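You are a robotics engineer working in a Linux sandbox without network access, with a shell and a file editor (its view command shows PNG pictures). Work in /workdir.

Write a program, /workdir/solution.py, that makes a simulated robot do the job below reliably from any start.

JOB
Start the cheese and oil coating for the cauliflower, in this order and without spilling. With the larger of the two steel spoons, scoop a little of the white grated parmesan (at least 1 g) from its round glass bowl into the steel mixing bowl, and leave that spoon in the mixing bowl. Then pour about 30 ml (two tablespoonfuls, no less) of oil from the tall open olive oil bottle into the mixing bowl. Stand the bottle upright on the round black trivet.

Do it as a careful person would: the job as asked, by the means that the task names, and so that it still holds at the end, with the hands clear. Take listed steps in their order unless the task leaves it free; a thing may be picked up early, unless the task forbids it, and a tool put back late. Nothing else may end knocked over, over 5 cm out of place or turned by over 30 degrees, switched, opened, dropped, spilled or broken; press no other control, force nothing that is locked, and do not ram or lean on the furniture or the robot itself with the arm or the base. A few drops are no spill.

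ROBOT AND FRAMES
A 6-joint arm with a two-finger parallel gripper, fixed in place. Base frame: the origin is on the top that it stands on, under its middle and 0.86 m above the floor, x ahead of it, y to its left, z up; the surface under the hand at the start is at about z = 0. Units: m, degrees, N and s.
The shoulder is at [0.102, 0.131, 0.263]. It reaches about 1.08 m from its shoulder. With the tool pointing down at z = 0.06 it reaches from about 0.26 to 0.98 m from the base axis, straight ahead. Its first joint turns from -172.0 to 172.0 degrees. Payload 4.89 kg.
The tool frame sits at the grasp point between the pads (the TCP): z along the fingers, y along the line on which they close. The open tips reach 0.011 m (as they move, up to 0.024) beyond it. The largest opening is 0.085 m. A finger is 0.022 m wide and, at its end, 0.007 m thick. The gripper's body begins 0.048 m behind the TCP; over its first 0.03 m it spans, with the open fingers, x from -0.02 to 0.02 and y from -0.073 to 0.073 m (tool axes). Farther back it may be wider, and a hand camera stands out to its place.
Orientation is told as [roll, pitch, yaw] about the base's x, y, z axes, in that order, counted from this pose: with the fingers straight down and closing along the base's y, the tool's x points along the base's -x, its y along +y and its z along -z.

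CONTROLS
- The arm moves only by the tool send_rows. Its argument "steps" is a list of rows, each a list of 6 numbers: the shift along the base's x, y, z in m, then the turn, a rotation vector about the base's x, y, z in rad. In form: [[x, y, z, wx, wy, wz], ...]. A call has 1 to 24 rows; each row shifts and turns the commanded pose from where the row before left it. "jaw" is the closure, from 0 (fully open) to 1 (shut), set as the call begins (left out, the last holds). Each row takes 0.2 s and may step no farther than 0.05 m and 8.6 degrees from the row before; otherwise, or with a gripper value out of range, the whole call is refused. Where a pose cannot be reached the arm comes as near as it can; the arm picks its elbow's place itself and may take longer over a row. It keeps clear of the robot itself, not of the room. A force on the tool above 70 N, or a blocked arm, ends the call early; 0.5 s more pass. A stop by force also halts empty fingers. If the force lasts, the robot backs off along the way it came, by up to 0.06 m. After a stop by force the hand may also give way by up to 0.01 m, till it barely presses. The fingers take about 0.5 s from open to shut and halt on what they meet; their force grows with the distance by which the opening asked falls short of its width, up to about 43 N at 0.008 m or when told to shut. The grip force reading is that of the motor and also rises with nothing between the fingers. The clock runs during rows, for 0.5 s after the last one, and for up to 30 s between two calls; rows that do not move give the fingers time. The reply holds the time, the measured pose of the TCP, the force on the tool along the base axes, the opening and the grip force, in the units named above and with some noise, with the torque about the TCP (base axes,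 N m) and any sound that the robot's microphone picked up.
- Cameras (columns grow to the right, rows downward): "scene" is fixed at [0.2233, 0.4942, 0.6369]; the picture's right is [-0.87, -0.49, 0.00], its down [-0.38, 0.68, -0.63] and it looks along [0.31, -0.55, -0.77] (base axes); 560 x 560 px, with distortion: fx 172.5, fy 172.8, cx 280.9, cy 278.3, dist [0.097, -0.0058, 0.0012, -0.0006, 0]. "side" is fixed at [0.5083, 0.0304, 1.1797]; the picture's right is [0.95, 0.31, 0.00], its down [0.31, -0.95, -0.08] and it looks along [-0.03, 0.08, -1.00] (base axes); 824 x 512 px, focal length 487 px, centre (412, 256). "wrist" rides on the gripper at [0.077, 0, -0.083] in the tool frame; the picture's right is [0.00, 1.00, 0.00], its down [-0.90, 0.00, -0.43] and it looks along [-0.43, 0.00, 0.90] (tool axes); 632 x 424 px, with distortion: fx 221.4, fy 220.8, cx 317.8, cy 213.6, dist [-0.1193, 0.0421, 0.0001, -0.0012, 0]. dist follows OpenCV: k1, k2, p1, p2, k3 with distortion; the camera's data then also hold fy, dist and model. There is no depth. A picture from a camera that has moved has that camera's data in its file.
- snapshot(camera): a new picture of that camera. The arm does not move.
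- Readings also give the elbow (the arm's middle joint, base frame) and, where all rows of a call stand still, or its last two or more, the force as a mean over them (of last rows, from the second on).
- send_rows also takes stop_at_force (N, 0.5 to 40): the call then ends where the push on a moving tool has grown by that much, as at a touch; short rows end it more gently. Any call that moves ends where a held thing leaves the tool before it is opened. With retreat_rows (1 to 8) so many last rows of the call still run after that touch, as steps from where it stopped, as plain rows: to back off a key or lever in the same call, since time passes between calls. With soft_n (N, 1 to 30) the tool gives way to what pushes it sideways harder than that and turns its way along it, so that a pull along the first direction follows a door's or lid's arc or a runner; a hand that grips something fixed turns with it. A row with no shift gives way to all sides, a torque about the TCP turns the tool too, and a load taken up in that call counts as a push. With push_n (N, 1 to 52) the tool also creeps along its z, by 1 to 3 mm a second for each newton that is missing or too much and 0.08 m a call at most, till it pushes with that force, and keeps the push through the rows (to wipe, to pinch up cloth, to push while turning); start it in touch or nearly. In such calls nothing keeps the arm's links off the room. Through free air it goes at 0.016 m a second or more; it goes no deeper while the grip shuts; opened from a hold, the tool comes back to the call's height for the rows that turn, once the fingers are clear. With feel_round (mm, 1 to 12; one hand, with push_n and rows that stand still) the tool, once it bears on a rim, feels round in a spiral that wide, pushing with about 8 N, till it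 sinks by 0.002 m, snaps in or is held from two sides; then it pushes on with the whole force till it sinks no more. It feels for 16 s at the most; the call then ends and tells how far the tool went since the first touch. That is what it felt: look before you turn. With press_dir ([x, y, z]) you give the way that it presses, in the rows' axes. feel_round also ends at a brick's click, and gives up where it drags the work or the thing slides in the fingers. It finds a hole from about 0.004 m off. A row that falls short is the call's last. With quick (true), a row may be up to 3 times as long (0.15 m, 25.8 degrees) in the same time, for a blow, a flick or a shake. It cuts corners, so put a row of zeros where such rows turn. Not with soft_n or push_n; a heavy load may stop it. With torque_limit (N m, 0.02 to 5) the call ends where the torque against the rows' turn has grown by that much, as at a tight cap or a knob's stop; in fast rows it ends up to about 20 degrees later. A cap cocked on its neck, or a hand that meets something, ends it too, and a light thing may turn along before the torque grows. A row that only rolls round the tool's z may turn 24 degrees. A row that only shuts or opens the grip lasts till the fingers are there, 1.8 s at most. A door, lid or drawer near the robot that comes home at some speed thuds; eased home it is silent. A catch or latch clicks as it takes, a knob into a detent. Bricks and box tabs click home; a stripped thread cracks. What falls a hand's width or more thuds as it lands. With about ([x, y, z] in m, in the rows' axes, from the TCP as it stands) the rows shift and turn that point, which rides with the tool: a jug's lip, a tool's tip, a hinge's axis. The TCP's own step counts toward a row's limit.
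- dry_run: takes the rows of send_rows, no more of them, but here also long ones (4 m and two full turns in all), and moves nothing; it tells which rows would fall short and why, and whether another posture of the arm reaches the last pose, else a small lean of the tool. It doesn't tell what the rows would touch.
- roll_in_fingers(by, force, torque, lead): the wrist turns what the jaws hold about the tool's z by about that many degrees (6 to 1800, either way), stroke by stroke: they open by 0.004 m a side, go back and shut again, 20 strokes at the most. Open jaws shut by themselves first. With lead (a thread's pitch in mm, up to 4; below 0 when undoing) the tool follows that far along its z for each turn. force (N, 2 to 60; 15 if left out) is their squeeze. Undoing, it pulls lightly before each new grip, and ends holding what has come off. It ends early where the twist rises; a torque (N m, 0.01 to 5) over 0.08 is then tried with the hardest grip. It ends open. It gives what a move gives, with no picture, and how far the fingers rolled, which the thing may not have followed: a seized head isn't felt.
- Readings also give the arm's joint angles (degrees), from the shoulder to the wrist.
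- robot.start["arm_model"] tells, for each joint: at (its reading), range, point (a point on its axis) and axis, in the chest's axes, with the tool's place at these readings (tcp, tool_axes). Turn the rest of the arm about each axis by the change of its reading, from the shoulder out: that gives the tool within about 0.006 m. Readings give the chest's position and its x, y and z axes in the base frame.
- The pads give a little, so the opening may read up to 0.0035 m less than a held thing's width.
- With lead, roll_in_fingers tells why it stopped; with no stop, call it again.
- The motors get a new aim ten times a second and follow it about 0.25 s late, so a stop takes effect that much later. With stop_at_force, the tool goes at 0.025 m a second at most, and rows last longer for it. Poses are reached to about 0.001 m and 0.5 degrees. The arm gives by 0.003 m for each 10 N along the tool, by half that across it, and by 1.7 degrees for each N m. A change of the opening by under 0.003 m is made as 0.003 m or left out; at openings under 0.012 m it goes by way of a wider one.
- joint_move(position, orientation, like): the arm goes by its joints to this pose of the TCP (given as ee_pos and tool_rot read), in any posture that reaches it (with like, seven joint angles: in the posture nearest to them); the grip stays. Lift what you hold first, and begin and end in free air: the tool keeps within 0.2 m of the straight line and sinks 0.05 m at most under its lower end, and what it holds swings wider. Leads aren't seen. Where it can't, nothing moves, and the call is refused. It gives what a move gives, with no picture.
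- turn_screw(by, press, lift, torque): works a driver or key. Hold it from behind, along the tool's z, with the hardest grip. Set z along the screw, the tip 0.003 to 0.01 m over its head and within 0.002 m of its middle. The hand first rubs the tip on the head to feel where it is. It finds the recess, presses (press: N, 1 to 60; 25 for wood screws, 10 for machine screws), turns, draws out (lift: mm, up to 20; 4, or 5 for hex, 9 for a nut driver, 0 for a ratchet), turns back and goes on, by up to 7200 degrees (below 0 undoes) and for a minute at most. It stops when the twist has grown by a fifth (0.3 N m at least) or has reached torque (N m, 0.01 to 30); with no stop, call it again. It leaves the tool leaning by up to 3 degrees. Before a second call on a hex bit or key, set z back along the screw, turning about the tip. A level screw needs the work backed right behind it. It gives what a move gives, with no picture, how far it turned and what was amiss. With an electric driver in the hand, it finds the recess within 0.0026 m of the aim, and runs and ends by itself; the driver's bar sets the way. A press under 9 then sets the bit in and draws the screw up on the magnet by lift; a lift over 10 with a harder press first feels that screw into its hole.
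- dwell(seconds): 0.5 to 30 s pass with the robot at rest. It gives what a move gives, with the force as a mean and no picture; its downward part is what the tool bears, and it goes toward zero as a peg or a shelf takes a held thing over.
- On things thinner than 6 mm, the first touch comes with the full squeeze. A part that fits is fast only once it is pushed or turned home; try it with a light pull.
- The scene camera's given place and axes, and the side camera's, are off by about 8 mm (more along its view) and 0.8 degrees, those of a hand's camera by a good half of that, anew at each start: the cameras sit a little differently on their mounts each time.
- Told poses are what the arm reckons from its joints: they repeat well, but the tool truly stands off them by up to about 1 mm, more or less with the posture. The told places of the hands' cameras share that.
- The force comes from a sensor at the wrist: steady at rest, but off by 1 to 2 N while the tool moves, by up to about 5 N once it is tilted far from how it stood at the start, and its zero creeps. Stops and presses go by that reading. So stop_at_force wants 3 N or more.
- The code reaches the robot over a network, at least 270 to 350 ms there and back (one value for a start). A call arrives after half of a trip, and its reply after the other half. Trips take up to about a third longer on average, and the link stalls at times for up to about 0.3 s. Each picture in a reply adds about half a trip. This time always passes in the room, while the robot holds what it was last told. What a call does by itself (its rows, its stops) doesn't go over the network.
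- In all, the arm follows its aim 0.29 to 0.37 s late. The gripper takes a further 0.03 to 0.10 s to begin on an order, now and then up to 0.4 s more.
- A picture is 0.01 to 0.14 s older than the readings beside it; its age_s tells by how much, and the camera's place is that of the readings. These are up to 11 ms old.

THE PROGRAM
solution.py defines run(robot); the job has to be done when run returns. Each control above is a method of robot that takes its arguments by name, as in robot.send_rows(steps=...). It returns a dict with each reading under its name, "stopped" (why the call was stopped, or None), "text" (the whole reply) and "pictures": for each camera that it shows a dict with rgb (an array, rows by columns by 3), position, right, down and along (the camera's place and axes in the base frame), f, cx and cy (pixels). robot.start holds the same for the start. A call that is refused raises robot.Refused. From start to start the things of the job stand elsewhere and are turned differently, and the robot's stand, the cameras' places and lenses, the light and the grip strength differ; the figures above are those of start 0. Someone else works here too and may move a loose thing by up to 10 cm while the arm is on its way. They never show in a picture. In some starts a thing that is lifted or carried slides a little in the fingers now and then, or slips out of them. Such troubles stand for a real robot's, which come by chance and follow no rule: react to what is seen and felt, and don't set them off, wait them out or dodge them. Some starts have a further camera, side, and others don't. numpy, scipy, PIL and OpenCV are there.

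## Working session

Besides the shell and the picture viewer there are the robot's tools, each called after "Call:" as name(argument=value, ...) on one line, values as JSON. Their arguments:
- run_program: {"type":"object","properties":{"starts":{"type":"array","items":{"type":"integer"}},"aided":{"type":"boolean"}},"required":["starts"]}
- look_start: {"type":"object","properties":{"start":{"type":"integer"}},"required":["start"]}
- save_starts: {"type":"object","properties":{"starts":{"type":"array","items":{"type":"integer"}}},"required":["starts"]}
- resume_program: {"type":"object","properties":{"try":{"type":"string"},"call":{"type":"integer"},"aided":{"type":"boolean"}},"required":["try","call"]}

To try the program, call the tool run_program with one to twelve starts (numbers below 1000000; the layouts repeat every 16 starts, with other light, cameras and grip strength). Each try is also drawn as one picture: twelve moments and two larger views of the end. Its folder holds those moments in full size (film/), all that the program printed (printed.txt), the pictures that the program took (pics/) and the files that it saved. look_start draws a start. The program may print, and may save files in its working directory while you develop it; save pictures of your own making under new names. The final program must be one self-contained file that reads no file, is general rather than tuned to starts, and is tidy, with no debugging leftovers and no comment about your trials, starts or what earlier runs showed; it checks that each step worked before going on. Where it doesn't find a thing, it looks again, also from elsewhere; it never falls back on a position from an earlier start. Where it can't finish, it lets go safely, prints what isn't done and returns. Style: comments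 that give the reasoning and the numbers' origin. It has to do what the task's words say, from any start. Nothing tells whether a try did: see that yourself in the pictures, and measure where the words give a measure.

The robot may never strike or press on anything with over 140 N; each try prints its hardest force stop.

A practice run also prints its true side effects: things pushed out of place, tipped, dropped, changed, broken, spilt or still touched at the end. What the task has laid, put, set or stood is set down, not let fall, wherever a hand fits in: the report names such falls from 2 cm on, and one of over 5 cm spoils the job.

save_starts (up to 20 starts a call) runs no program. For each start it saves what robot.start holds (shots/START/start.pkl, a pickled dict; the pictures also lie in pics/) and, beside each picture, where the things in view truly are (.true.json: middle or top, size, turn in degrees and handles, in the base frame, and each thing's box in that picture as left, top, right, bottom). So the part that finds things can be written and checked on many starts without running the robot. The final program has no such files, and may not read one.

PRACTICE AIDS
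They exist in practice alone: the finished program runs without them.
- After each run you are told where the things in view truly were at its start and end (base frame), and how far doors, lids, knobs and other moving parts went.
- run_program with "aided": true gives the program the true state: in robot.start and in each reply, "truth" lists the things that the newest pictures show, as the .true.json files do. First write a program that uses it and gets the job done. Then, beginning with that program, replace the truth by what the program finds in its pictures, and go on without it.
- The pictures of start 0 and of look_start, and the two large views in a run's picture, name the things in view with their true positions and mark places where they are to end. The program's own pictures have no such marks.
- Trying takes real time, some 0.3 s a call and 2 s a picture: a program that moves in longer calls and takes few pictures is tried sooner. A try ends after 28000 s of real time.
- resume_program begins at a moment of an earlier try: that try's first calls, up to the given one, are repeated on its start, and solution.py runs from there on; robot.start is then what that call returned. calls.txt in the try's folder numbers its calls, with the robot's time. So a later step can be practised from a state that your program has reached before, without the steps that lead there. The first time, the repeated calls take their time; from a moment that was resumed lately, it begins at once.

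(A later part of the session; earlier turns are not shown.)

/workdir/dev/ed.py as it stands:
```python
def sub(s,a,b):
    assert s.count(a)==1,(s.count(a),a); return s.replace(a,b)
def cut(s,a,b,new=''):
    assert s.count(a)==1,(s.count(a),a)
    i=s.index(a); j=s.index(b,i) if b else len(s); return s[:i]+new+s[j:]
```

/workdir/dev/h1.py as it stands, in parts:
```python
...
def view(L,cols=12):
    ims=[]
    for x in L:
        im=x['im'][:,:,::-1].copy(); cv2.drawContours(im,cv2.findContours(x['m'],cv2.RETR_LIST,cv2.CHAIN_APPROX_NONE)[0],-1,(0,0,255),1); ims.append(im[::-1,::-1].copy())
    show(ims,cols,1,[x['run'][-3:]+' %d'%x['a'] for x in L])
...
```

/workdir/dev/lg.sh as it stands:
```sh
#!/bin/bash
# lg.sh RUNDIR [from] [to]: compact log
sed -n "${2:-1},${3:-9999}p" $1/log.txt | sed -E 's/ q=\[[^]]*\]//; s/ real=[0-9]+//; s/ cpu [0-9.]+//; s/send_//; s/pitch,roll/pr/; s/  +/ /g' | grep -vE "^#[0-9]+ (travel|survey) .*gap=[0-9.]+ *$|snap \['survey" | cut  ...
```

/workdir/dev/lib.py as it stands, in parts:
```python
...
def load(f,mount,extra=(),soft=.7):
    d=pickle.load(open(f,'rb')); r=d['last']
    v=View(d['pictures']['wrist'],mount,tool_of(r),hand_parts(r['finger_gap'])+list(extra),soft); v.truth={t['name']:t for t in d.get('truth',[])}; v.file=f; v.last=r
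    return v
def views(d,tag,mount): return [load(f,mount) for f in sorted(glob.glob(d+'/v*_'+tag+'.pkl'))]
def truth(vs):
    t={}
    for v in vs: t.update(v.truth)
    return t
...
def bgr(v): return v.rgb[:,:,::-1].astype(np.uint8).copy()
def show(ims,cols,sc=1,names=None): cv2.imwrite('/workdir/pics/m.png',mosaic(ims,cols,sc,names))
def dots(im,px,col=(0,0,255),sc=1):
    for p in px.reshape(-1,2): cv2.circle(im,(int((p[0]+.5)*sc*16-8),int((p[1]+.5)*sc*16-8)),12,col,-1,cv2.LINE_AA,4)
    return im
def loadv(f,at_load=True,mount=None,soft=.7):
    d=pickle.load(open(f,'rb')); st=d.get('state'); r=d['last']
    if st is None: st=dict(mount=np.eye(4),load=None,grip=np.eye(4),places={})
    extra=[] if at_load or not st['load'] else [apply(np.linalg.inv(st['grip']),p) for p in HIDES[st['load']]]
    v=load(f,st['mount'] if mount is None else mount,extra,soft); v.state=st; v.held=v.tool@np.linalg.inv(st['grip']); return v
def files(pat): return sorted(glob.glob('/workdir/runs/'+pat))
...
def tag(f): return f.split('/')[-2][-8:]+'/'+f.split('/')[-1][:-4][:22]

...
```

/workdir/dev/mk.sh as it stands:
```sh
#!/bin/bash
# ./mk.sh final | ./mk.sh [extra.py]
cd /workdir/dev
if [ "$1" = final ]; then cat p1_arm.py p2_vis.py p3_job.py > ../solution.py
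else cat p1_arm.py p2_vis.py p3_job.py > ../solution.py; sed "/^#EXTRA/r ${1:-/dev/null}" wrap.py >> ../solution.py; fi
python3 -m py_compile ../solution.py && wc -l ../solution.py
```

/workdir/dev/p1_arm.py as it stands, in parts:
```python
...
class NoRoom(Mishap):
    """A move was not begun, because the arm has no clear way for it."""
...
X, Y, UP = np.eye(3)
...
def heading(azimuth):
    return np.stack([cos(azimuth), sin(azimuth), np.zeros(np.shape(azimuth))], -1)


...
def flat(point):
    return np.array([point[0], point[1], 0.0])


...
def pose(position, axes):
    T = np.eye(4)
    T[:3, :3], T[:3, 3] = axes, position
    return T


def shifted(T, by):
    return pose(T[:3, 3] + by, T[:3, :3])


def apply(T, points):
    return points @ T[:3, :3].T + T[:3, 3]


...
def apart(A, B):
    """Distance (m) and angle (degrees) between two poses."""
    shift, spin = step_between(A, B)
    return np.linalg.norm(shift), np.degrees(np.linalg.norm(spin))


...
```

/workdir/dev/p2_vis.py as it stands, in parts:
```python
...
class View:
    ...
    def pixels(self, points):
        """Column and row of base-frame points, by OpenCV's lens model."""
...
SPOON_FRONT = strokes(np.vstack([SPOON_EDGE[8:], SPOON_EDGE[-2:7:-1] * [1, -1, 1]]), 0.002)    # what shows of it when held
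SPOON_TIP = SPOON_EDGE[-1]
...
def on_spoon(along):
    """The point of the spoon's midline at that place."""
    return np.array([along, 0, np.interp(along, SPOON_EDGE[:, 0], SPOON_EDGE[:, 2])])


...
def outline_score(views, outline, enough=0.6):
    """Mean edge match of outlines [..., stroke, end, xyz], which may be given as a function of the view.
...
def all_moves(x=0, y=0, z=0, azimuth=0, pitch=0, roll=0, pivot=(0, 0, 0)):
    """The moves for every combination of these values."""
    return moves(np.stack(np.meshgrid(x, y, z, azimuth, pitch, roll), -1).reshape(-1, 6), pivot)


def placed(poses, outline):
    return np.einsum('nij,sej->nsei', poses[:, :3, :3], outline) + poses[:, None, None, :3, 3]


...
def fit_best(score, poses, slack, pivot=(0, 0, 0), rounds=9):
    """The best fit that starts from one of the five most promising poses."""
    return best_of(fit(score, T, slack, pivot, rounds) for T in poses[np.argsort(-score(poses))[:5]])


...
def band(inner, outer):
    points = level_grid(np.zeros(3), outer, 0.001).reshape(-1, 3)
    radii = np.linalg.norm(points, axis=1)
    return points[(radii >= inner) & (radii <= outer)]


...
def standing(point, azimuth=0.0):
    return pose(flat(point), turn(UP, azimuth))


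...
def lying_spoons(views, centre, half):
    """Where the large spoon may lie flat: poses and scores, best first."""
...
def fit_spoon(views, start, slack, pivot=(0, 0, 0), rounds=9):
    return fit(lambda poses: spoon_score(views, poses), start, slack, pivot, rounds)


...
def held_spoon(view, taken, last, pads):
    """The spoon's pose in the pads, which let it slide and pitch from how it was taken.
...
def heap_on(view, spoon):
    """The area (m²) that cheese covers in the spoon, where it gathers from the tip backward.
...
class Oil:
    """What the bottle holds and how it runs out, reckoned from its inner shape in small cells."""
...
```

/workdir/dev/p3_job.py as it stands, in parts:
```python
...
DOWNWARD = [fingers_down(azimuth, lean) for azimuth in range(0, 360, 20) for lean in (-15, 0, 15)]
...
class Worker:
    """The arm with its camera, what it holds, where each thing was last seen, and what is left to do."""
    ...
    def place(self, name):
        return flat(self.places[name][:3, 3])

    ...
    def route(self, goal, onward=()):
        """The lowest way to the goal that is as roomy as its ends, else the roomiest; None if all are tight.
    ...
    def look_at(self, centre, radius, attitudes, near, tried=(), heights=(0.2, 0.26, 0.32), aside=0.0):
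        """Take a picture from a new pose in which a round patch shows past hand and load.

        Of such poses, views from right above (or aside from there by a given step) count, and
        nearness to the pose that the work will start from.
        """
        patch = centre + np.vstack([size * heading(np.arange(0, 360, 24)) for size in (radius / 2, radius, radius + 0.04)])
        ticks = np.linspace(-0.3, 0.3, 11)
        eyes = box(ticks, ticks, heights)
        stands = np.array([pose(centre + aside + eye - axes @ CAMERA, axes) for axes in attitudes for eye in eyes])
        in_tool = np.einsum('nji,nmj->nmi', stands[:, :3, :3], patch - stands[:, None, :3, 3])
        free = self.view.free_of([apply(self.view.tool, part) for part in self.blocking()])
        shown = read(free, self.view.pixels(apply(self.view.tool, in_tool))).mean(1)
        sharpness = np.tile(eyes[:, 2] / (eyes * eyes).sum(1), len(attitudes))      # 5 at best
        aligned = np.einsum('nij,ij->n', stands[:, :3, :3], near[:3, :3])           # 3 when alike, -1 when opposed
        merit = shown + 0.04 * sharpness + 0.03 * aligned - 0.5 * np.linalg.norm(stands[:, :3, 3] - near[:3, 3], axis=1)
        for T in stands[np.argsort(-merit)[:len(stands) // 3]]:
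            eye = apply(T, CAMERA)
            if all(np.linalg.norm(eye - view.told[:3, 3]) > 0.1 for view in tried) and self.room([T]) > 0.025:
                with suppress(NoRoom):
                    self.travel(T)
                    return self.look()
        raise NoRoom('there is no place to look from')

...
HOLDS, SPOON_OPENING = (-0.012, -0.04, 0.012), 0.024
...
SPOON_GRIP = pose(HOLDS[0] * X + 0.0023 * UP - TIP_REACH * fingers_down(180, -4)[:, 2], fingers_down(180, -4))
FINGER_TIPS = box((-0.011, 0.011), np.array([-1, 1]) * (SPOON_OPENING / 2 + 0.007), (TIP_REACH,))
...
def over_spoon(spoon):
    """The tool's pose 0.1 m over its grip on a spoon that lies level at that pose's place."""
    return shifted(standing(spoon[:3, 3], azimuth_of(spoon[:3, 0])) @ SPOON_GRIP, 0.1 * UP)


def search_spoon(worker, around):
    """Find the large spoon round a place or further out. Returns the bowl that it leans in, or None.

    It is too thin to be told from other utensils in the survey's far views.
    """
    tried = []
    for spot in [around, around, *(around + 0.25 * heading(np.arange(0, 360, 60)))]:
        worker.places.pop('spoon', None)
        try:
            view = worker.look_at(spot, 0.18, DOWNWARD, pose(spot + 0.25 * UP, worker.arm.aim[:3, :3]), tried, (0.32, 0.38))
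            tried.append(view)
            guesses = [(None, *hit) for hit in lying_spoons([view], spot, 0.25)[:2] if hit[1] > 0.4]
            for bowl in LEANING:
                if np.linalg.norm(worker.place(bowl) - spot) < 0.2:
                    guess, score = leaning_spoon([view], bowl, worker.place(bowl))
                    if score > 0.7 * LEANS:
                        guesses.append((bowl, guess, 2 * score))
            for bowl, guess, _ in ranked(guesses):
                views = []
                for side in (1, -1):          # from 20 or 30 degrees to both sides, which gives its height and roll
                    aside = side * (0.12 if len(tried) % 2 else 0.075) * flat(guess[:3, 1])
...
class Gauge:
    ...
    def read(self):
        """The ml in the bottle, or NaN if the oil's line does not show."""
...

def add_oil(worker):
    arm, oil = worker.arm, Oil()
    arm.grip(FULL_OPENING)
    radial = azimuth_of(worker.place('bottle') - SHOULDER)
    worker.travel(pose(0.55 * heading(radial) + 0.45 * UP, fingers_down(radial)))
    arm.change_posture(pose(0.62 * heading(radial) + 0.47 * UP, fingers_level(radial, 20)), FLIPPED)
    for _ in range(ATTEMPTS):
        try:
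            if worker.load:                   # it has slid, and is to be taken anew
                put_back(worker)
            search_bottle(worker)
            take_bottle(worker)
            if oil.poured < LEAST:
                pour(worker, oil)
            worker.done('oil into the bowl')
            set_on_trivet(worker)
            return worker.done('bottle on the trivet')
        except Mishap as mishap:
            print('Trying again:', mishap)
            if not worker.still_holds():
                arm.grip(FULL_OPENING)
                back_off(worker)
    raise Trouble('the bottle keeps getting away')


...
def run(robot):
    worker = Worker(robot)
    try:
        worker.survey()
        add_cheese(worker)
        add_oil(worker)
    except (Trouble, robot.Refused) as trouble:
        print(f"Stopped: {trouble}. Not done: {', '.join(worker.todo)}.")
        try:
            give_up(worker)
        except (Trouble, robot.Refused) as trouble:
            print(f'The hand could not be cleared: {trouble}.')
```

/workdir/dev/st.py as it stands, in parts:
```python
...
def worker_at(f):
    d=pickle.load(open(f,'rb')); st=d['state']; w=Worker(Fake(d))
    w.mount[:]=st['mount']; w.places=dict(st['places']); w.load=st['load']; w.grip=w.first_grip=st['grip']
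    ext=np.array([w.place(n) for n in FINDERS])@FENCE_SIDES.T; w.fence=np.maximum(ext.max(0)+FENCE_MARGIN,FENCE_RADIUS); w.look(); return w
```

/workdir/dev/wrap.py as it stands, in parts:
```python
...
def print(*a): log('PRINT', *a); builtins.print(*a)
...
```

```bash
cd /workdir/dev; cat > t106.py <<'EOF'
from lib import *
import re
inverse=np.linalg.inv
exec(re.search(r'HOLDS, SPOON_OPENING.*?FINGER_TIPS', open('p3_job.py').read(), re.S).group(0)[:-11])
REAR = SPOON_FRONT[SPOON_FRONT[:, 0, 0] < 0.063]
def variant(kind):
    def f(view, taken, last, pads):
        def score(poses):
            slid = np.einsum('ni,ni->n', poses[:, :3, 0], apply(last, pads) - poses[:, :3, 3]) - pads[0]
            swung = np.degrees(np.arccos(np.clip(poses[:, :3, 0] @ last[:3, 0], -1, 1)))
            s = outline_score([view], placed(poses, SPOON_FRONT))
            if kind == 'half': s = (s + outline_score([view], placed(poses, REAR))) / 2
            if kind == 'rear': s = outline_score([view], placed(poses, REAR))
            return s - 5 * np.abs(slid) - 0.002 * swung
        pitches = all_moves(y=np.arange(-0.002, 0.0021, 0.001), pitch=np.arange(-10, 60, 1.5), pivot=pads)
        poses = taken @ pitches[:, None] @ all_moves(x=np.arange(-0.014, 0.015, 0.002))
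        return fit_best(score, poses.reshape(-1, 4, 4), [0.001, 0.0005, 0, 0.3, 0.8, 0], pads, rounds=6)
    return f
res={}
for d in files(sys.argv[1]+'_start*'):
    seq=[]
    for f in sorted(glob.glob(d+'/v*pkl')):
        if not re.search('pick_spoon|locate-bring|bring_over-|_scoop-|tip_out-',f): continue
        v=loadv(f,soft=1.2)
        if v.state['load']!='spoon': continue
        seq.append(v)
    out={}
    for kind in ('all','half','rear'):
        rows=[]
        for v in seq:
            if 'pick_spoon' in v.file: first=grip=v.state['grip']
            T,sc=variant(kind)(v,v.tool@inverse(first),v.tool@inverse(grip),on_spoon(first[0,3]))
            grip=inverse(T)@v.tool
            rel=first@inverse(grip); e=Rotation.from_matrix(rel[:3,:3]).as_euler('ZYX',degrees=True)
            t=v.truth.get('spoon')
            rows.append(dict(f=v.file,sc=sc,pitch=e[1],tip=apply(inverse(grip),SPOON_TIP),g=2.8*(heap_on(v,T)/900e-6)**1.5,T=T,truth=t))
        out[kind]=rows
    res[d]=out
pickle.dump(res,open('/tmp/hs_%s.pkl'%sys.argv[1],'wb'))
EOF
(python3 t106.py 030 & python3 t106.py 029; wait; python3 t106.py 027 & python3 t106.py 026; wait) 2>&1 | tail -5; cat > t107.py <<'EOF'
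import pickle,numpy as np,sys
res={}
for r in ('026','027','029','030'): res.update(pickle.load(open('/tmp/hs_%s.pkl'%r,'rb')))
for kind in ('all','half','rear'):
    jumps=[];scs=[];bad=[];sp=[]
    for d,o in res.items():
        rows=o[kind]
        for a,b,c in zip(rows,rows[1:],rows[2:]):
            if 'pick' in b['f'] or 'pick' in c['f']: continue
            m=np.median([a['tip'],b['tip'],c['tip']],0); j=np.linalg.norm(b['tip']-m)*1000; jumps.append(j)
            if j>5: bad.append('%s/%s:%.0f'%(d[-3:],b['f'].split('/')[-1][:8],j))
            if '_scoop-spoon' in a['f'] and 'tip_out' in c['f']:
                g=[a['g'],b['g'],c['g']]
                if max(g)>.8: sp.append(min(g)/max(g))
        scs+=[r['sc'] for r in rows]
    print(kind,len(jumps),np.percentile(jumps,[50,90,97]).round(1),'scores',np.sort(scs)[:8].round(2),'g ratio',np.percentile(sp,[10,25,50]).round(2)); print(bad)
EOF
python3 t107.py
```

```text
all 370 [0.6 3.2 8.3] scores [0.19 0.25 0.25 0.27 0.27 0.27 0.28 0.28] g ratio [0.5  0.63 0.82]
['324/v086_sco:7', '324/v176_bri:7', '324/v282_bri:11', '324/v343_bri:7', '324/v400_bri:8', '326/v051_sco:6', '328/v102_loc:7', '333/v052_sco:9', '335/v051_sco:10', '340/v074_sco:7', '341/v052_sco:17', '342/v053_sco:16', '346/v069_sco:7', '358/v078_sco:9', '359/v052_sco:6', '360/v052_sco:6', '362/v052_sco:11', '363/v051_sco:8', '364/v082_sco:8', '365/v052_sco:7', '366/v133_sco:8', '371/v101_sco:22', '379/v089_sco:9', '380/v240_sco:13']
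half 370 [0.6 3.4 7.3] scores [0.25 0.26 0.27 0.27 0.29 0.3  0.31 0.32] g ratio [0.5  0.66 0.84]
['324/v086_sco:15', '324/v176_bri:7', '324/v282_bri:11', '324/v343_bri:10', '326/v051_sco:6', '328/v102_loc:7', '333/v052_sco:8', '334/v056_loc:5', '335/v051_sco:6', '340/v074_sco:7', '342/v053_sco:7', '362/v052_sco:10', '363/v051_sco:6', '365/v052_sco:7', '371/v101_sco:29', '374/v043_loc:5', '376/v078_sco:6', '379/v089_sco:13', '379/v140_sco:9', '380/v252_tip:6', '380/v257_loc:9']
rear 370 [ 0.6  4.6 10.6] scores [0.27 0.28 0.3  0.31 0.32 0.33 0.33 0.34] g ratio [0.35 0.58 0.82]
['324/v086_sco:18', '324/v265_loc:8', '324/v269_bri:8', '324/v273_sco:7', '324/v343_bri:5', '326/v043_loc:11', '326/v051_sco:7', '328/v110_sco:7', '330/v052_sco:11', '333/v052_sco:8', '333/v056_loc:19', '334/v076_sco:16', '336/v047_bri:15', '338/v044_loc:6', '341/v048_bri:12', '341/v056_loc:7', '342/v049_bri:6', '342/v053_sco:6', '344/v056_loc:5', '358/v051_sco:5', '361/v096_sco:5', '361/v128_bri:6', '363/v051_sco:11', '366/v129_bri:5', '367/v058_loc:10', '368/v047_bri:12', '371/v093_loc:9', '373/v061_sco:19', '374/v043_loc:6', '377/v056_loc:16', '379/v081_loc:9', '379/v097_bri:11', '379/v140_sco:8', '380/v257_loc:11', '381/v045_loc:5', '381/v049_bri:7']
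```

```bash
cd /workdir/dev; cat > t108.py <<'EOF'
import pickle,numpy as np,sys
res={}
for r in ('026','027','029','030'): res.update(pickle.load(open('/tmp/hs_%s.pkl'%r,'rb')))
for d,o in res.items():
    rows=o['all']; s=''
    for i,r in enumerate(rows):
        if '_scoop-spoon' in r['f'] and 'pick' not in r['f']:
            nx=[x for x in rows[i+1:i+4] if 'pick' not in x['f']]
            s+=' | %.0f>%.0f>%s y%s'%(rows[i-1]['pitch'],r['pitch'],','.join('%.0f'%x['pitch'] for x in nx),'%.0f'%(1000*(r['tip'][1]-rows[i-1]['tip'][1])))
    print(d[-3:],s[:150])
EOF
python3 t108.py
```

```text
324  | 4>-4>-1 y-0 | 3>7>12,11,15 y-0 | 9>9>15,14,9 y-0 | 13>14>13,11,10 y1 | 10>11>12,18,12 y-0 | 5>5>8,11,7 y0 | -4>-5>-4,1,-3 y-0 | -5>-1>-2,-1,-1 y-0
325  | 2>0>1,1,2 y-1
326  | 8>5>11,10,13 y0
327 
328  | 1>-2>-2,2,4 y1
329  | 3>2>3,4,5 y0
330  | 0>-5>-3,-2,-2 y0
331  | 0>-1>-1,0,0 y-0
332  | 1>1>1,-2,-0 y0
333  | 3>-4>0,2,1 y1
334  | 1>-3>-3,-3,1 y0 | 1>1>1,1,2 y-0
335  | 2>-5>-0,0,1 y-2
336  | 3>1>1,1,1 y-0 | 2>3>2,2,1 y-1
337  | 2>-1>1,0,1 y0
338  | 5>-0>-0,-1,8 y1
339  | 1>-3>-1,-1,-1 y1
340  | 5>1>6,9,10 y-1
341  | 2>-9>-0,0,1 y2
342  | 2>-11>-2,-1,0 y-2
343  | 2>-0>-0,-0,1 y1
344  | 1>-2>-1,1,1 y0
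345  | 1>-4>-2,-2,-2 y-1
346  | 2>-9>-5,-5,1 y2
347  | 1>-1>-1,-3,-1 y1
358  | 1>-2>-1,0,0 y-1 | 3>-3>1,7,6 y-0
359  | 2>-3>0,3,6 y1
360  | 3>-2>1,1,1 y-2
361  | 7>3>4,6,7 y1 | 7>7>9,9,9 y0
362  | 1>-4>8,10,9 y-2
363  | 3>-2>2,2,5 y-0
364  | 2>3>1,2,1 y0 | 3>-1>3,3,2 y-2
365  | 2>-5>-1,1,1 y0
366  | 2>-4>0,-2,5 y1
367  | 3>2>1,1,1 y-1
368  | 2>-0>-0,-0,1 y-1
369  | 7>7>9,12,12 y-1
370  | 0>-3>-3,-3,-2 y-1
371  | 6>-9>2,8 y-2 | 8>6>9,9,14 y1 | 6>7>7,8,6 y-1 | 8>6>9,8,8 y0
372  | 2>1>1,1,1 y1
373  | 6>9>8,7,7 y1
374  | 4>2>8,14,14 y1
375  | 2>-1>-2,-1,0 y1 | 2>2>1,1,1 y-0 | 2>4>3,-4,-6 y1 | -4>-6>-5,-4,-4 y1
376  | 1>-1>-1,1,1 y-1 | 2>-1>-1,2,1 y0 | 2>3>3,3,2 y1
377  | 4>5>11,11,12 y2
378  | 2>1>1,2,8 y-1
379  | 5>1>18,18,18 y2 | 6>5>8,10,9 y-1
380  | 1>-6>4,5,9 y-1 | 14>18>16,18,16 y-0
381  | 1>-2>0,-0,0 y-0
```

```bash
cd /workdir/dev; cat > t109.py <<'EOF'
from lib import *
res={}
for r in ('026','027','029','030'): res.update(pickle.load(open('/tmp/hs_%s.pkl'%r,'rb')))
rows=sorted([r for o in res.values() for r in o['all']],key=lambda r:r['sc'])[:8]
for r in rows:
    v=loadv(r['f'],soft=1.2); print(tag(r['f']),'%.2f'%r['sc'],'pure %.2f'%outline_score([v],placed(r['T'][None],SPOON_FRONT))[0],'pitch %.0f'%r['pitch'])
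EOF
python3 t109.py; grep -l "not seen in the fingers" ../runs/02*/printed.txt
```

```text
start371/v105_locate-bring_over 0.19 pure 0.22 pitch 2
start346/v073_locate-bring_over 0.25 pure 0.26 pitch -5
start333/v056_locate-bring_over 0.25 pure 0.27 pitch 0
start361/v039_pick_spoon-add_ch 0.27 pure 0.38 pitch 51
start340/v079_locate-bring_over 0.27 pure 0.28 pitch 6
start335/v058_locate-bring_over 0.27 pure 0.30 pitch -0
start347/v056_locate-bring_over 0.28 pure 0.28 pitch -1
start367/v055_locate-bring_over 0.28 pure 0.29 pitch 1
```

```bash
cd /workdir/dev; cat > t110.py <<'EOF'
from lib import *
import re
inverse=np.linalg.inv
exec(re.search(r'HOLDS, SPOON_OPENING.*?FINGER_TIPS', open('p3_job.py').read(), re.S).group(0)[:-11])
s=[]
for f in files('030_start*/v02*search_spoon*')+files('030_start*/v*locate-leave*'):
    v=loadv(f,soft=1.2); T=v.tool@inverse(SPOON_GRIP); s.append(held_spoon(v,T,T,on_spoon(-.012))[1])
print(np.sort(s).round(2))
EOF
python3 t110.py; grep -n -B3 "^LIES, LEANS" p2_vis.py
```

```text
[0.01 0.01 0.01 0.02 0.02 0.03 0.03 0.03 0.04 0.04 0.05 0.06 0.06 0.07 0.07 0.08 0.09 0.09 0.09 0.09 0.09 0.1  0.11 0.14 0.14 0.14 0.18 0.2  0.2  0.21 0.21 0.23 0.24 0.24 0.25]
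604-FINDERS = {'mixing bowl': (find_bowl, 0.38), 'parmesan': (find_parmesan, 0.2), 'trivet': (find_trivet, 0.3),
605-           'bottle': (find_bottle, 0.62)}
606-# Likewise for a spoon that lies, leans or is held, a near bottle, a rim under the hand and the oil's line.
607:LIES, LEANS, HELD, STANDS, RIM_SHOWS, OIL_SHOWS = 0.22, 0.34, 0.24, 0.27, 0.25, 0.3
```

```bash
cd /workdir/dev; sed -i 's/^LIES, LEANS, HELD, STANDS, RIM_SHOWS, OIL_SHOWS = 0.22, 0.34, 0.24,/LIES, LEANS, HELD, STANDS, RIM_SHOWS, OIL_SHOWS = 0.22, 0.34, 0.17,/' p2_vis.py; ./lg.sh ../runs/030_start371 1 175 130 | grep -E "lying_spoons|spoon_in_space|leaning_spoon|snap \['search|find " | head -50; for d in ../runs/030_start*; do echo -n "${d##*start}:$(awk '/grasp_spoon/{exit} /snap \[.search_spoon/{n++} END{print n}' $d/log.txt) "; done
```

```text
 find mixing bowl 0.55 [ 0.6598 -0.0235 0. ]
 find parmesan 0.38 [0.4938 0.3897 0. ]
 find trivet 0.60 [0.9195 0.211 0. ]
 find bottle 1.11 [1.0623 0.0316 0. ]
#26 snap ['search_spoon', 'add_cheese']
 lying_spoons 0.40 [ 0.6275 -0.1068 0. ]
 lying_spoons 0.38 [ 0.7356 -0.0569 0. ]
#29 snap ['search_spoon', 'add_cheese']
 lying_spoons 0.39 [ 0.9133 -0.0588 0. ]
 lying_spoons 0.35 [ 1.0281 -0.0763 0. ]
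#32 snap ['search_spoon', 'add_cheese']
 lying_spoons 0.35 [ 0.9456 -0.0503 0. ]
 lying_spoons 0.35 [0.9942 0.0305 0. ]
#35 snap ['search_spoon', 'add_cheese']
 lying_spoons 0.44 [0.9913 0.0101 0. ]
 lying_spoons 0.39 [0.9541 0.1551 0. ]
#39 snap ['search_spoon', 'add_cheese']
#42 snap ['search_spoon', 'add_cheese']
 spoon_in_space 0.06 [0.9931 0.0098 0. ]
#45 snap ['search_spoon', 'add_cheese']
 lying_spoons 0.43 [0.9658 0.1608 0. ]
 lying_spoons 0.38 [0.8149 0.2315 0. ]
#49 snap ['search_spoon', 'add_cheese']
#52 snap ['search_spoon', 'add_cheese']
 spoon_in_space 0.12 [0.9408 0.1786 0.0439]
#55 snap ['search_spoon', 'add_cheese']
 lying_spoons 0.42 [ 0.4268 -0.0704 0. ]
 lying_spoons 0.39 [ 0.4994 -0.0254 0. ]
 leaning_spoon 0.16 [ 0.7223 -0.0308 0.0673]
#59 snap ['search_spoon', 'add_cheese']
#62 snap ['search_spoon', 'add_cheese']
 spoon_in_space 0.03 [ 0.4284 -0.062 0. ]
#65 snap ['search_spoon', 'add_cheese']
 lying_spoons 0.41 [ 0.8928 -0.0484 0. ]
 lying_spoons 0.37 [0.5897 0.1795 0. ]
 leaning_spoon 0.24 [0.6387 0.0213 0.049 ]
#68 snap ['search_spoon', 'add_cheese']
#71 snap ['search_spoon', 'add_cheese']
 spoon_in_space 0.20 [ 0.8882 -0.0586 0.0249]
#74 snap ['search_spoon', 'add_cheese']
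 lying_spoons 0.63 [ 0.9066 -0.0679 0. ]
 lying_spoons 0.33 [ 0.8198 -0.1013 0. ]
#77 snap ['search_spoon', 'add_cheese']
#80 snap ['search_spoon', 'add_cheese']
 spoon_in_space 0.43 [ 0.9071 -0.0664 0. ]
 find parmesan 0.34 [0.4931 0.3908 0. ]
 find mixing bowl 0.57 [ 0.6588 -0.0263 0. ]
#118 snap ['search_spoon', 'add_cheese']
 lying_spoons 0.78 [ 0.9074 -0.0647 0. ]
 lying_spoons 0.39 [0.5691 0.149 0. ]
370:3 371:18 372:3 373:5 374:3 375:3 376:3 377:3 378:3 379:3 380:3 381:3 
```

```bash
cd /workdir/dev; sed -n '/^def lying_spoons/,/^def held_spoon/p' p2_vis.py
```

```text
def lying_spoons(views, centre, half):
    """Where the large spoon may lie flat: poses and scores, best first."""
    grid, step = search_grid(centre, half, 0.009, SPOON_TIP[0])
    marks = from_above(views, grid, lambda view, pixels: stands_out(view, pixels, step))
    points = band(0, 0.12)
    outside = np.hypot(np.maximum(np.abs(points[:, 1]) - np.interp(points[:, 0], *SPOON_EDGE.T[:2]), 0),
                       np.maximum(np.abs(points[:, 0]) - SPOON_TIP[0], 0))
    parts = [points[(outside == 0) & part] for part in (points[:, 0] < 0.03, points[:, 1] > 0.008, points[:, 1] < -0.008)]
    parts.append(points[(outside > 0.007) & (outside < 0.02)])
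    best, azimuths = np.full(marks.shape, -1.0), np.zeros(marks.shape)
    for azimuth in range(0, 360, 4):
        handle, left, right, around = (gather(marks, part @ turn(UP, azimuth).T, step) for part in parts)
        scores = np.sqrt(np.abs(handle * np.minimum(left, right))) - 1.5 * around
        azimuths[scores > best] = azimuth
        best = np.maximum(best, scores)
    best[np.linalg.norm(grid, axis=2) > 1.05] = -1        # fingers that point down reach no farther
    hits = []
    for cell in peaks(grid, best, 5, 0.03):
        T, score = fit_spoon(views, standing(grid[cell], azimuths[cell]), [0.003, 0.003, 0, 2, 0, 0], rounds=7)
        hits.append((T, score + best[cell]))
    return ranked(hits)


def fit_spoon(views, start, slack, pivot=(0, 0, 0), rounds=9):
    return fit(lambda poses: spoon_score(views, poses), start, slack, pivot, rounds)


def leaning_spoon(views, name, bowl):
    """The spoon as it leans in a bowl, mainly by its handle: cheese and reflections may hide the rest."""
    def score(poses):
        handle, rest, around = (outline_score(views, placed(poses, part))
                                for part in (SPOON_HANDLE, SPOON_BOWL, ROUND_SPOON[ROUND_SPOON[:, 0, 0] < -0.02]))
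        return handle + 0.4 * rest - np.maximum(around, 0)

    poses = all_moves(*bowl[:2], azimuth=np.arange(0, 360, 1.5))[:, None] @ all_moves(y=np.arange(-0.024, 0.025, 0.002))
    return fit_best(score, poses.reshape(-1, 4, 4) @ spoon_at(np.zeros(3), 0, *LEANING[name]),
                    [0.006, 0.001, 0.002, 1, 3, 0], on_spoon(-0.02), rounds=7)


def spoon_in_space(views, guess, first_view, handled):
    """The spoon's whole pose from two views, for one that has fallen may lie tilted on other things.

    The view that gave the guess left the height open, so poses along its line of sight are tried.
    A spoon that was laid out lies flat as a rule, so unless it has been handled, a roll must show plainly.
    """
    ray = first_view.camera[:3, 3] - guess[:3, 3]
    tilts = all_moves(pitch=np.arange(-24, 25, 4))
    poses = np.concatenate([shifted(guess, rise * ray / ray[2]) @ tilts for rise in np.arange(-0.012, 0.05, 0.002)])
    free, score = fit_best(lambda poses: spoon_score(views, poses), poses, [0.003, 0.002, 0.002, 1.5, 2, 8])
    level, *rolled = [fit_spoon(views, standing(guess[:3, 3], azimuth_of(guess[:3, 0])) @ roll, [0.003, 0.003, 0, 2, 0, 0])
                      for roll in all_moves(roll=(0, -ROCKED, ROCKED), pivot=0.009 * UP)]
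    # Three more freedoms always fit a little better, and only a spoon that is propped up has them.
    other, rival = best_of([*rolled, (free, 0.85 * score if free[2, 3] > 0.003 else 0)])
    return other if rival > (1.0 if handled else 1.13) * level[1] else level[0], max(level[1], rival, 0.85 * score)


def held_spoon(view, taken, last, pads):
```

```bash
cd /workdir/dev; cat > t111.py <<'EOF'
from lib import *
ims=[];nm=[]
for n in (26,29,65,74):
    f=files('030_start371/v%03d*pkl'%n)[0]; v=loadv(f); T=standing(np.array([.908,-.067,0]),-124)
    p=v.pixels(T[:3,3]).astype(int); print(p, v.free[min(p[1],423),min(p[0],631)])
    im=bgr(v); dots(im,v.pixels(apply(T,np.array([[.11,0,0],[-.11,0,0]]))),(0,0,255)); ims.append(im); nm.append(str(n))
    for T2 in (T,standing(np.array([.908,-.067,0]),56)):
        print(n,fit_spoon([v],T2,[0.003,0.003,0,2,0,0])[1])
show(ims,2,1,nm)
EOF
python3 t111.py
```

```text
[342 244] 0.0
26 0.36559057
26 0.0626484
[305 245] 1.0
29 0.29099092
29 0.10904586
[325 262] 0.0
65 0.18500319
65 0.064089835
[316 239] 1.0
74 0.38610527
74 0.13477355
```

View /workdir/pics/m.png

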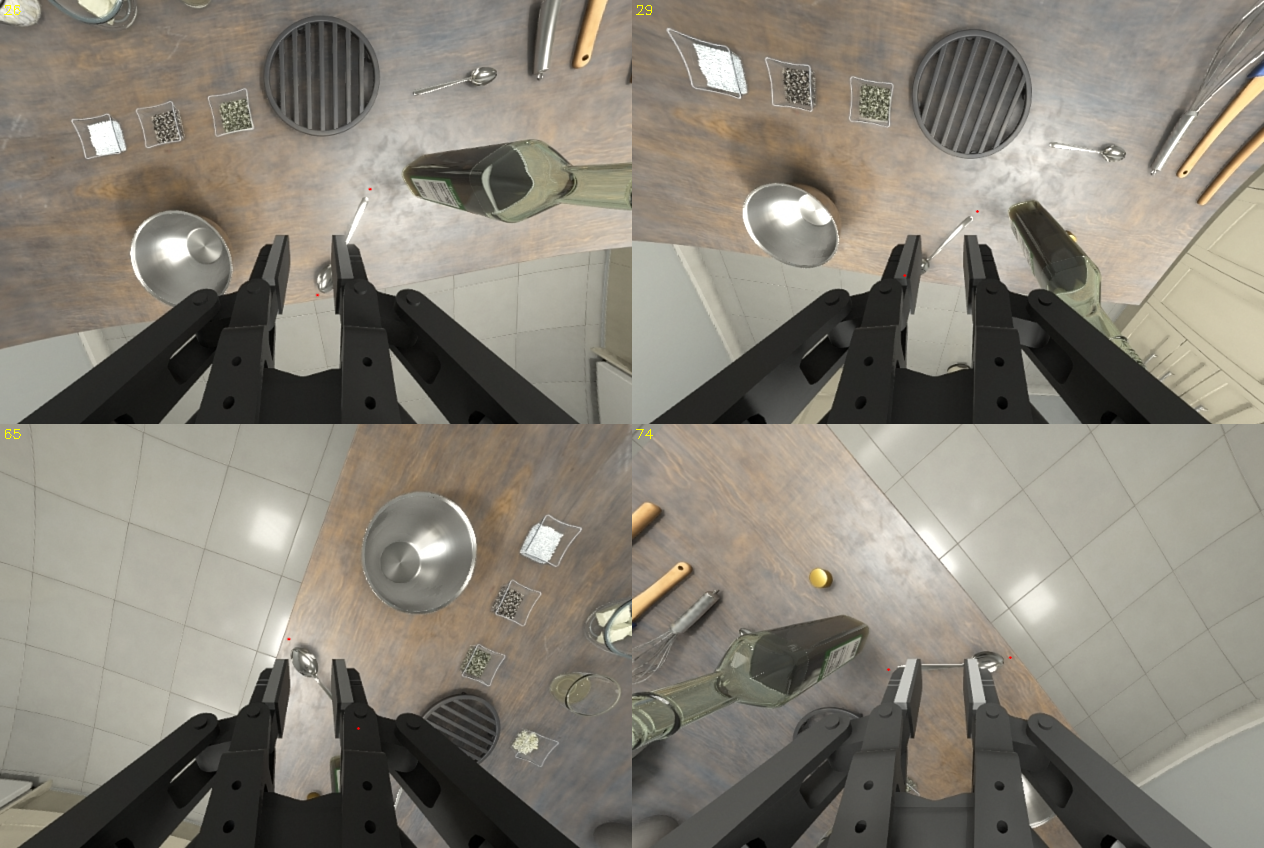

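```bash
cd /workdir/dev; cat > e_v12.py <<'EOF'
from ed import sub
s = open('p3_job.py').read()
s = sub(s, '''        Of such poses, views from right above (or aside from there by a given step) count, and
        nearness to the pose that the work will start from.
''', '''        What the hand hid in the views already tried counts most. Of such poses, views from right above
        (or aside from there by a given step) count, and nearness to the pose that the work will start from.
''')
s = sub(s, '''        shown = read(free, self.view.pixels(apply(self.view.tool, in_tool))).mean(1)
''', '''        missed = np.prod([np.ones(len(patch)), *(1 - read(view.free, view.pixels(patch)) for view in tried)], 0)
        shown = np.average(read(free, self.view.pixels(apply(self.view.tool, in_tool))), 1, 1 + 8 * missed)
''')
s = sub(s, "    for spot in [around, around, *(around + 0.25 * heading(np.arange(0, 360, 60)))]:", "    for spot in 2 * [around, around, *(around + 0.25 * heading(np.arange(0, 360, 60)))]:")
open('p3_job.py', 'w').write(s)
EOF
PYTHONPATH=. python3 e_v12.py; ./mk.sh; cat st.py; sed -n '/^def read/,/^def /p' p2_vis.py; sed -n '/^def from_above/,/^def /p' p2_vis.py
```

```text
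1915 ../solution.py
from lib import *
exec(open('/workdir/dev/p3_job.py').read())
class Fake:
    def __init__(s,d): s.start=d['last']; s.d=d
    def snapshot(s,**k): return s.d
    def dry_run(s,**k): return {}
def worker_at(f):
    d=pickle.load(open(f,'rb')); st=d['state']; w=Worker(Fake(d))
    w.mount[:]=st['mount']; w.places=dict(st['places']); w.load=st['load']; w.grip=w.first_grip=st['grip']
    ext=np.array([w.place(n) for n in FINDERS])@FENCE_SIDES.T; w.fence=np.maximum(ext.max(0)+FENCE_MARGIN,FENCE_RADIUS); w.look(); return w
def read(image, pixels):
    """The image's values at an array of pixel places; 0 outside."""
    rows = pixels.reshape(-1, pixels.shape[-2], 2)
    parts = [cv2.remap(image, rows[at:at + 30000], None, cv2.INTER_LINEAR) for at in range(0, len(rows), 30000)]
    return np.concatenate(parts).reshape(pixels.shape[:-1] + image.shape[2:])


def level_grid(centre, half, step):
def from_above(views, grid, measure):
    """Mean over the views of measure(view, pixels) on a level grid. Near, steep views count most."""
    total = weight = 0
    for view in views:
        pixels, offset = view.pixels(grid), view.camera[:3, 3] - grid
        sharpness = offset[..., 2] / (offset * offset).sum(-1)        # pixels per metre, but for a factor
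        steep = np.hypot(offset[..., 0], offset[..., 1]) < 2 * offset[..., 2]
        share = read(view.free, pixels) * steep * sharpness ** 2
        total, weight = total + share * measure(view, pixels), weight + share
    return total / np.maximum(weight, 1e-6)


def edge_direction(view, pixels):
```

```bash
cd /workdir/dev; cat > t112.py <<'EOF'
from st import *
class Stop(Exception): pass
def pick(w,*a,**k):
    def tr(T):
        if w.route(T) is None: raise NoRoom('x')
        w.T=T; raise Stop
    w.travel=tr
    try: w.look_at(*a,**k)
    except Stop: return w.T
for d in files('030_start*'):
    fs=sorted(glob.glob(d+'/v*search_spoon*'))
    w=worker_at(fs[0]); v=w.view
    around=np.mean([w.place(n) for n in ('mixing bowl','trivet','bottle')],0)
    T=pick(w,around,.18,DOWNWARD,pose(around+.25*UP,w.arm.aim[:3,:3]),[v],(.32,.38))
    pts=around+band(0,.2)[::40]
    a=read(v.free,v.pixels(pts)); b=read(v.free,v.pixels(apply(v.tool@inverse(T),pts)))
    # stereo pair
    w2=worker_at(fs[-2]); v2=w2.view; v3=loadv(fs[-1])
    g=[f for f in sorted(glob.glob(d+'/v*grasp_spoon*'))][-1]; sp=loadv(g).state['places']['spoon']
    aside=-.12*flat(sp[:3,1]); T2=pick(w2,sp[:3,3],SPOON_TIP[0],DOWNWARD,shifted(over_spoon(sp),aside),[v2],aside=aside)
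    print(d[-3:],'seen %.2f %.2f either %.2f'%(a.mean(),b.mean(),np.maximum(a,b).mean()),'move %.2f %.0f'%apart(T,v.tool),' stereo change %.2f %.0f'%apart(T2,v3.tool))
EOF
python3 t112.py
```

```text
370 seen 0.98 0.90 either 1.00 move 0.11 15  stereo change 0.00 0
371 seen 0.92 0.91 either 0.99 move 0.10 25  stereo change 0.00 0
372 seen 0.91 0.97 either 0.99 move 0.13 15  stereo change 0.00 0
373 seen 0.91 0.96 either 0.99 move 0.10 25  stereo change 0.00 0
374 seen 0.98 0.99 either 1.00 move 0.12 25  stereo change 0.06 40
375 seen 0.93 0.96 either 0.98 move 0.10 0  stereo change 0.00 0
376 seen 0.92 0.92 either 0.97 move 0.07 25  stereo change 0.08 25
377 seen 0.92 0.97 either 0.99 move 0.09 25  stereo change 0.00 0
378 seen 0.91 0.95 either 1.00 move 0.10 61  stereo change 0.05 25
379 seen 0.95 1.00 either 1.00 move 0.09 25  stereo change 0.03 20
380 seen 0.92 0.97 either 0.99 move 0.09 25  stereo change 0.39 180
381 seen 0.97 0.92 either 0.98 move 0.12 25  stereo change 0.05 25
```

```bash
cd /workdir/dev; sed -i 's/1 + 8 \* missed/1 + 0 * missed/' p3_job.py; python3 t112.py; sed -i 's/1 + 0 \* missed/1 + 8 * missed/' p3_job.py; grep -n "missed" p3_job.py
```

```text
370 seen 0.98 0.96 either 0.98 move 0.12 0  stereo change 0.00 0
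371 seen 0.92 0.91 either 0.99 move 0.10 25  stereo change 0.00 0
372 seen 0.91 0.96 either 0.96 move 0.10 15  stereo change 0.00 0
373 seen 0.91 0.96 either 0.96 move 0.10 15  stereo change 0.00 0
374 seen 0.98 0.99 either 1.00 move 0.12 25  stereo change 0.00 0
375 seen 0.93 1.00 either 1.00 move 0.13 15  stereo change 0.00 0
376 seen 0.92 0.99 either 0.99 move 0.17 36  stereo change 0.00 0
377 seen 0.92 0.97 either 0.99 move 0.09 25  stereo change 0.04 25
378 seen 0.91 0.95 either 1.00 move 0.10 61  stereo change 0.05 25
379 seen 0.95 1.00 either 1.00 move 0.09 25  stereo change 0.00 0
380 seen 0.92 0.97 either 0.99 move 0.09 25  stereo change 0.39 180
381 seen 0.97 0.92 either 0.98 move 0.12 25  stereo change 0.00 0
169:        missed = np.prod([np.ones(len(patch)), *(1 - read(view.free, view.pixels(patch)) for view in tried)], 0)
170:        shown = np.average(read(free, self.view.pixels(apply(self.view.tool, in_tool))), 1, 1 + 8 * missed)
```

```bash
cd /workdir/dev; cat > e_v12b.py <<'EOF'
from ed import sub
s = open('p3_job.py').read()
s = sub(s, '''        What the hand hid in the views already tried counts most. Of such poses, views from right above
        (or aside from there by a given step) count, and nearness to the pose that the work will start from.
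''','''        Of such poses, views from right above (or aside from there by a given step) count, and
        nearness to the pose that the work will start from.
''')
s = sub(s, '''        missed = np.prod([np.ones(len(patch)), *(1 - read(view.free, view.pixels(patch)) for view in tried)], 0)
        shown = np.average(read(free, self.view.pixels(apply(self.view.tool, in_tool))), 1, 1 + 8 * missed)
''','''        shown = read(free, self.view.pixels(apply(self.view.tool, in_tool))).mean(1)
''')
open('p3_job.py', 'w').write(s)
EOF
PYTHONPATH=. python3 e_v12b.py; cat > t113.py <<'EOF'
from lib import *
vs=[loadv(files('030_start371/v%03d*pkl'%n)[0]) for n in (26,29,32,35,45,55,65,74)]
pl=vs[0].state['places']; around=np.mean([flat(pl[n][:3,3]) for n in ('mixing bowl','trivet','bottle')],0)
for k in (1,2,3,4,8):
    t=time.time(); h=lying_spoons(vs[:k],around,.25); print(k,[(T[:2,3].round(3),round(s,2)) for T,s in h[:3]],'%.1f'%(time.time()-t))
sv=[loadv(f,mount=vs[0].mount) for f in files('030_start371/v*survey*pkl')]
h=lying_spoons(sv+vs[:1],around,.25); print('survey+1',[(T[:2,3].round(3),round(s,2)) for T,s in h[:3]])
for d in files('030_start*')+files('029_start*'):
    v=loadv(sorted(glob.glob(d+'/v*search_spoon*'))[0]); pl=v.state['places']; around=np.mean([flat(pl[n][:3,3]) for n in ('mixing bowl','trivet','bottle')],0)
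    sv=[loadv(f,mount=v.mount) for f in sorted(glob.glob(d+'/v*survey*pkl'))]
    a=lying_spoons([v],around,.25); t=time.time(); b=lying_spoons(sv+[v],around,.25)
    print(d[-3:],'single %.2f %.2f'%(a[0][1],a[1][1]),'joint %.2f %.2f'%(b[0][1],b[1][1]),'diff %.3f'%np.linalg.norm(a[0][0][:3,3]-b[0][0][:3,3]),'%.1f'%(time.time()-t))
EOF
python3 t113.py
```

```text
1 [(array([ 0.628, -0.107]), np.float64(0.4)), (array([ 0.736, -0.057]), np.float64(0.38)), (array([ 0.935, -0.095]), np.float64(0.31))] 1.5
2 [(array([ 0.909, -0.065]), np.float64(0.53)), (array([0.547, 0.257]), np.float64(0.26)), (array([0.667, 0.348]), np.float64(0.25))] 1.6
3 [(array([0.864, 0.317]), np.float64(0.32)), (array([0.599, 0.172]), np.float64(0.25)), (array([0.827, 0.362]), np.float64(0.25))] 1.8
4 [(array([ 0.908, -0.067]), np.float64(0.47)), (array([0.864, 0.317]), np.float64(0.31)), (array([0.599, 0.172]), np.float64(0.24))] 2.0
8 [(array([ 0.908, -0.067]), np.float64(0.7)), (array([0.862, 0.318]), np.float64(0.25)), (array([0.598, 0.172]), np.float64(0.21))] 2.9
survey+1 [(array([ 0.91 , -0.067]), np.float64(0.62)), (array([0.705, 0.174]), np.float64(0.29)), (array([ 0.937, -0.097]), np.float64(0.26))]
370 single 0.77 0.48 joint 0.62 0.33 diff 0.004 2.9
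371 single 0.40 0.38 joint 0.62 0.29 diff 0.285 2.8
372 single 0.81 0.58 joint 0.75 0.40 diff 0.000 2.8
373 single 0.75 0.72 joint 0.69 0.41 diff 0.257 2.8
374 single 0.81 0.45 joint 0.74 0.40 diff 0.001 2.7
375 single 0.92 0.50 joint 0.66 0.43 diff 0.006 2.7
376 single 0.85 0.56 joint 0.58 0.30 diff 0.008 2.6
377 single 0.78 0.43 joint 0.78 0.39 diff 0.001 2.6
378 single 0.71 0.58 joint 0.73 0.47 diff 0.001 2.5
379 single 1.02 0.56 joint 0.71 0.44 diff 0.000 2.5
380 single 0.92 0.49 joint 0.77 0.39 diff 0.002 2.5
381 single 1.00 0.52 joint 0.80 0.41 diff 0.002 2.6
358 single 0.76 0.45 joint 0.68 0.40 diff 0.003 2.5
359 single 0.73 0.53 joint 0.71 0.36 diff 0.010 2.7
360 single 0.69 0.38 joint 0.56 0.30 diff 0.003 2.6
361 single 0.95 0.56 joint 0.88 0.45 diff 0.001 2.5
362 single 1.02 0.38 joint 0.73 0.41 diff 0.001 2.5
363 single 1.04 0.51 joint 0.83 0.38 diff 0.001 2.5
364 single 0.75 0.43 joint 0.82 0.38 diff 0.006 2.6
365 single 0.89 0.47 joint 0.69 0.33 diff 0.000 2.8
366 single 0.86 0.50 joint 0.76 0.41 diff 0.001 2.8
367 single 0.81 0.46 joint 0.66 0.43 diff 0.000 2.9
368 single 0.80 0.51 joint 0.77 0.42 diff 0.003 2.8
369 single 0.82 0.47 joint 0.82 0.41 diff 0.002 2.8
```

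```bash
cd /workdir/dev; cat > e_v12c.py <<'EOF'
from ed import sub
s = open('p3_job.py').read()
s = sub(s, '''    It is too thin to be told from other utensils in the survey's far views.
    """
    tried = []
''', '''    It is too thin to be told from other utensils in the survey's far views alone. All views together
    make up for what the fingers hide, but only the newest one is sure to show where it is now.
    """
    tried, surveyed = [], [] if 'spoon' in worker.places else worker.overview
''')
s = sub(s, '''            guesses = [(None, *hit) for hit in lying_spoons([view], spot, 0.25)[:2] if hit[1] > 0.4]
''', '''            hits = lying_spoons([view], spot, 0.25)[:2] + lying_spoons(surveyed + tried, spot, 0.25)[:1]
            guesses = [(None, *hit) for hit in hits if hit[1] > 0.4]
''')
open('p3_job.py', 'w').write(s)
EOF
PYTHONPATH=. python3 e_v12c.py; ./mk.sh; diff p3_job_v10.py p3_job.py; for s in 375 376 379; do echo == $s; ./lg.sh ../runs/030_start$s 1 9999 150 | grep -E "PRINT|GRAMS|CHEESE|snap \['(scoop|tip_out|pick)" | sed 's/^ *//' | awk '/snap/{printf "<%s>", substr($3,3,5); next} /GRAMS/{printf "%s/%sd ", $2,$6; next} {printf "%s\n", $0}'; done
```

```text
1916 ../solution.py
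249c249
< ENOUGH, WORTH_CARRYING = 1.4, 0.4             # g: the 1 g asked for, with a margin as the estimate may be a quarter high
---
> WORTH_CARRYING = 0.4                          # g: highlights on the bare spoon can read as 0.3
256a257,261
> def enough_cheese(worker):
>     """1 g is asked for, and the truth may be as little as 0.6 of the estimate. With no stroke left, a smaller margin does."""
>     return worker.cheese >= (1.8 if len(worker.furrows) < ATTEMPTS else 1.4)
> 
> 
274c279,280
<     It is too thin to be told from other utensils in the survey's far views.
---
>     It is too thin to be told from other utensils in the survey's far views alone. All views together
>     make up for what the fingers hide, but only the newest one is sure to show where it is now.
276,277c282,283
<     tried = []
<     for spot in [around, around, *(around + 0.25 * heading(np.arange(0, 360, 60)))]:
---
>     tried, surveyed = [], [] if 'spoon' in worker.places else worker.overview
>     for spot in 2 * [around, around, *(around + 0.25 * heading(np.arange(0, 360, 60)))]:
282c288,289
<             guesses = [(None, *hit) for hit in lying_spoons([view], spot, 0.25)[:2] if hit[1] > 0.4]
---
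>             hits = lying_spoons([view], spot, 0.25)[:2] + lying_spoons(surveyed + tried, spot, 0.25)[:1]
>             guesses = [(None, *hit) for hit in hits if hit[1] > 0.4]
430c437
<         if grams >= WORTH_CARRYING:
---
>         if grams >= WORTH_CARRYING or enough_cheese(worker):
471,472c478,479
<         way = tip_out(worker, scoop(worker) if worker.cheese < ENOUGH else 0.0)
<         if worker.cheese >= ENOUGH:
---
>         way = tip_out(worker, 0.0 if enough_cheese(worker) else scoop(worker))
>         if enough_cheese(worker):
488c495
<             if search_spoon(worker, around) != 'mixing bowl' or worker.cheese < ENOUGH:
---
>             if search_spoon(worker, around) != 'mixing bowl' or not enough_cheese(worker):
496c503
<             if worker.cheese >= ENOUGH:
---
>             if enough_cheese(worker):
511c518
< WANTED, LEAST = 37.0, 34.0                    # ml: 30, and a margin for the gauge's error of 2 to 3 ml
---
> WANTED, LEAST = 37.0, 34.0                    # ml: 30, and a margin of twice the gauge's error of up to 2 ml
== 375
<pick_>0.00/1.1d 0.00/0.9d 0.00/1.8d <scoop>1.17/1.2d 2.05/2.0d 2.06/1.3d <tip_o>0.00/0.4d CHEESE 1.17
0.00/1.8d 0.00/1.8d <scoop>0.48/1.8d 0.63/1.7d 0.55/1.2d <tip_o>0.39/1.3d <tip_o>0.43/0.9d CHEESE 1.22
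0.38/1.9d 0.30/2.2d <scoop>0.38/3.9d 0.45/3.1d 0.48/3.6d <scoop>1.28/6.0d 1.67/4.8d 1.36/4.0d <tip_o>0.00/3.6d CHEESE 2.51
== 376
<pick_>0.00/0.9d 0.00/0.6d 0.00/1.3d <scoop>1.61/1.4d 2.01/1.0d 2.05/1.2d <tip_o>0.72/1.2d <tip_o>0.91/1.1d CHEESE 0.70
0.92/2.0d 1.14/2.5d <scoop>1.53/1.5d 1.42/1.0d 1.25/2.0d <tip_o>0.42/1.8d <tip_o>0.42/1.7d CHEESE 1.53
0.49/1.7d 0.56/1.7d <scoop>0.41/3.0d 1.12/2.5d 1.03/2.9d <tip_o>0.06/2.4d CHEESE 1.95
== 379
<pick_>0.00/2.0d 0.00/10.4d 0.03/20.8d PRINT Trying again: the spoon sits badly in the fingers
<pick_>0.00/1.5d 0.00/4.1d 0.00/5.1d <scoop>0.94/0.9d 1.59/17.5d 1.75/18.1d <tip_o>0.00/18.0d CHEESE 0.94
PRINT Trying again: the spoon sits badly in the fingers
<pick_>0.00/1.4d 0.00/4.9d 0.00/5.9d <scoop>1.04/5.1d 1.08/8.4d 1.09/9.6d <tip_o>0.00/9.4d CHEESE 1.98
```

```bash
cd /workdir/dev; cat > e_v12d.py <<'EOF'
from ed import sub
s = open('p3_job.py').read()
s = sub(s, '''def add_oil(worker):
    arm, oil = worker.arm, Oil()
''', '''def add_oil(worker, oil):
    arm = worker.arm
''')
s = sub(s, '''    worker = Worker(robot)
    try:''', '''    worker, oil = Worker(robot), Oil()
    try:''')
s = sub(s, '''        add_oil(worker)
''', '''        add_oil(worker, oil)
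        print(f'Done, with about {worker.cheese:.1f} g of cheese and {oil.poured:.0f} ml of oil as the camera gauges them.')
''')
open('p3_job.py', 'w').write(s)
EOF
PYTHONPATH=. python3 e_v12d.py; ./mk.sh; grep -n "add_oil" mock.py x*.py | head
```

```text
1917 ../solution.py
x1.py:42:    add_oil = lambda w: None
x2.py:37:    add_oil = lambda w: None
x3.py:38:    add_oil = lambda w: None
x6.py:17:def add_oil(worker): pass
```

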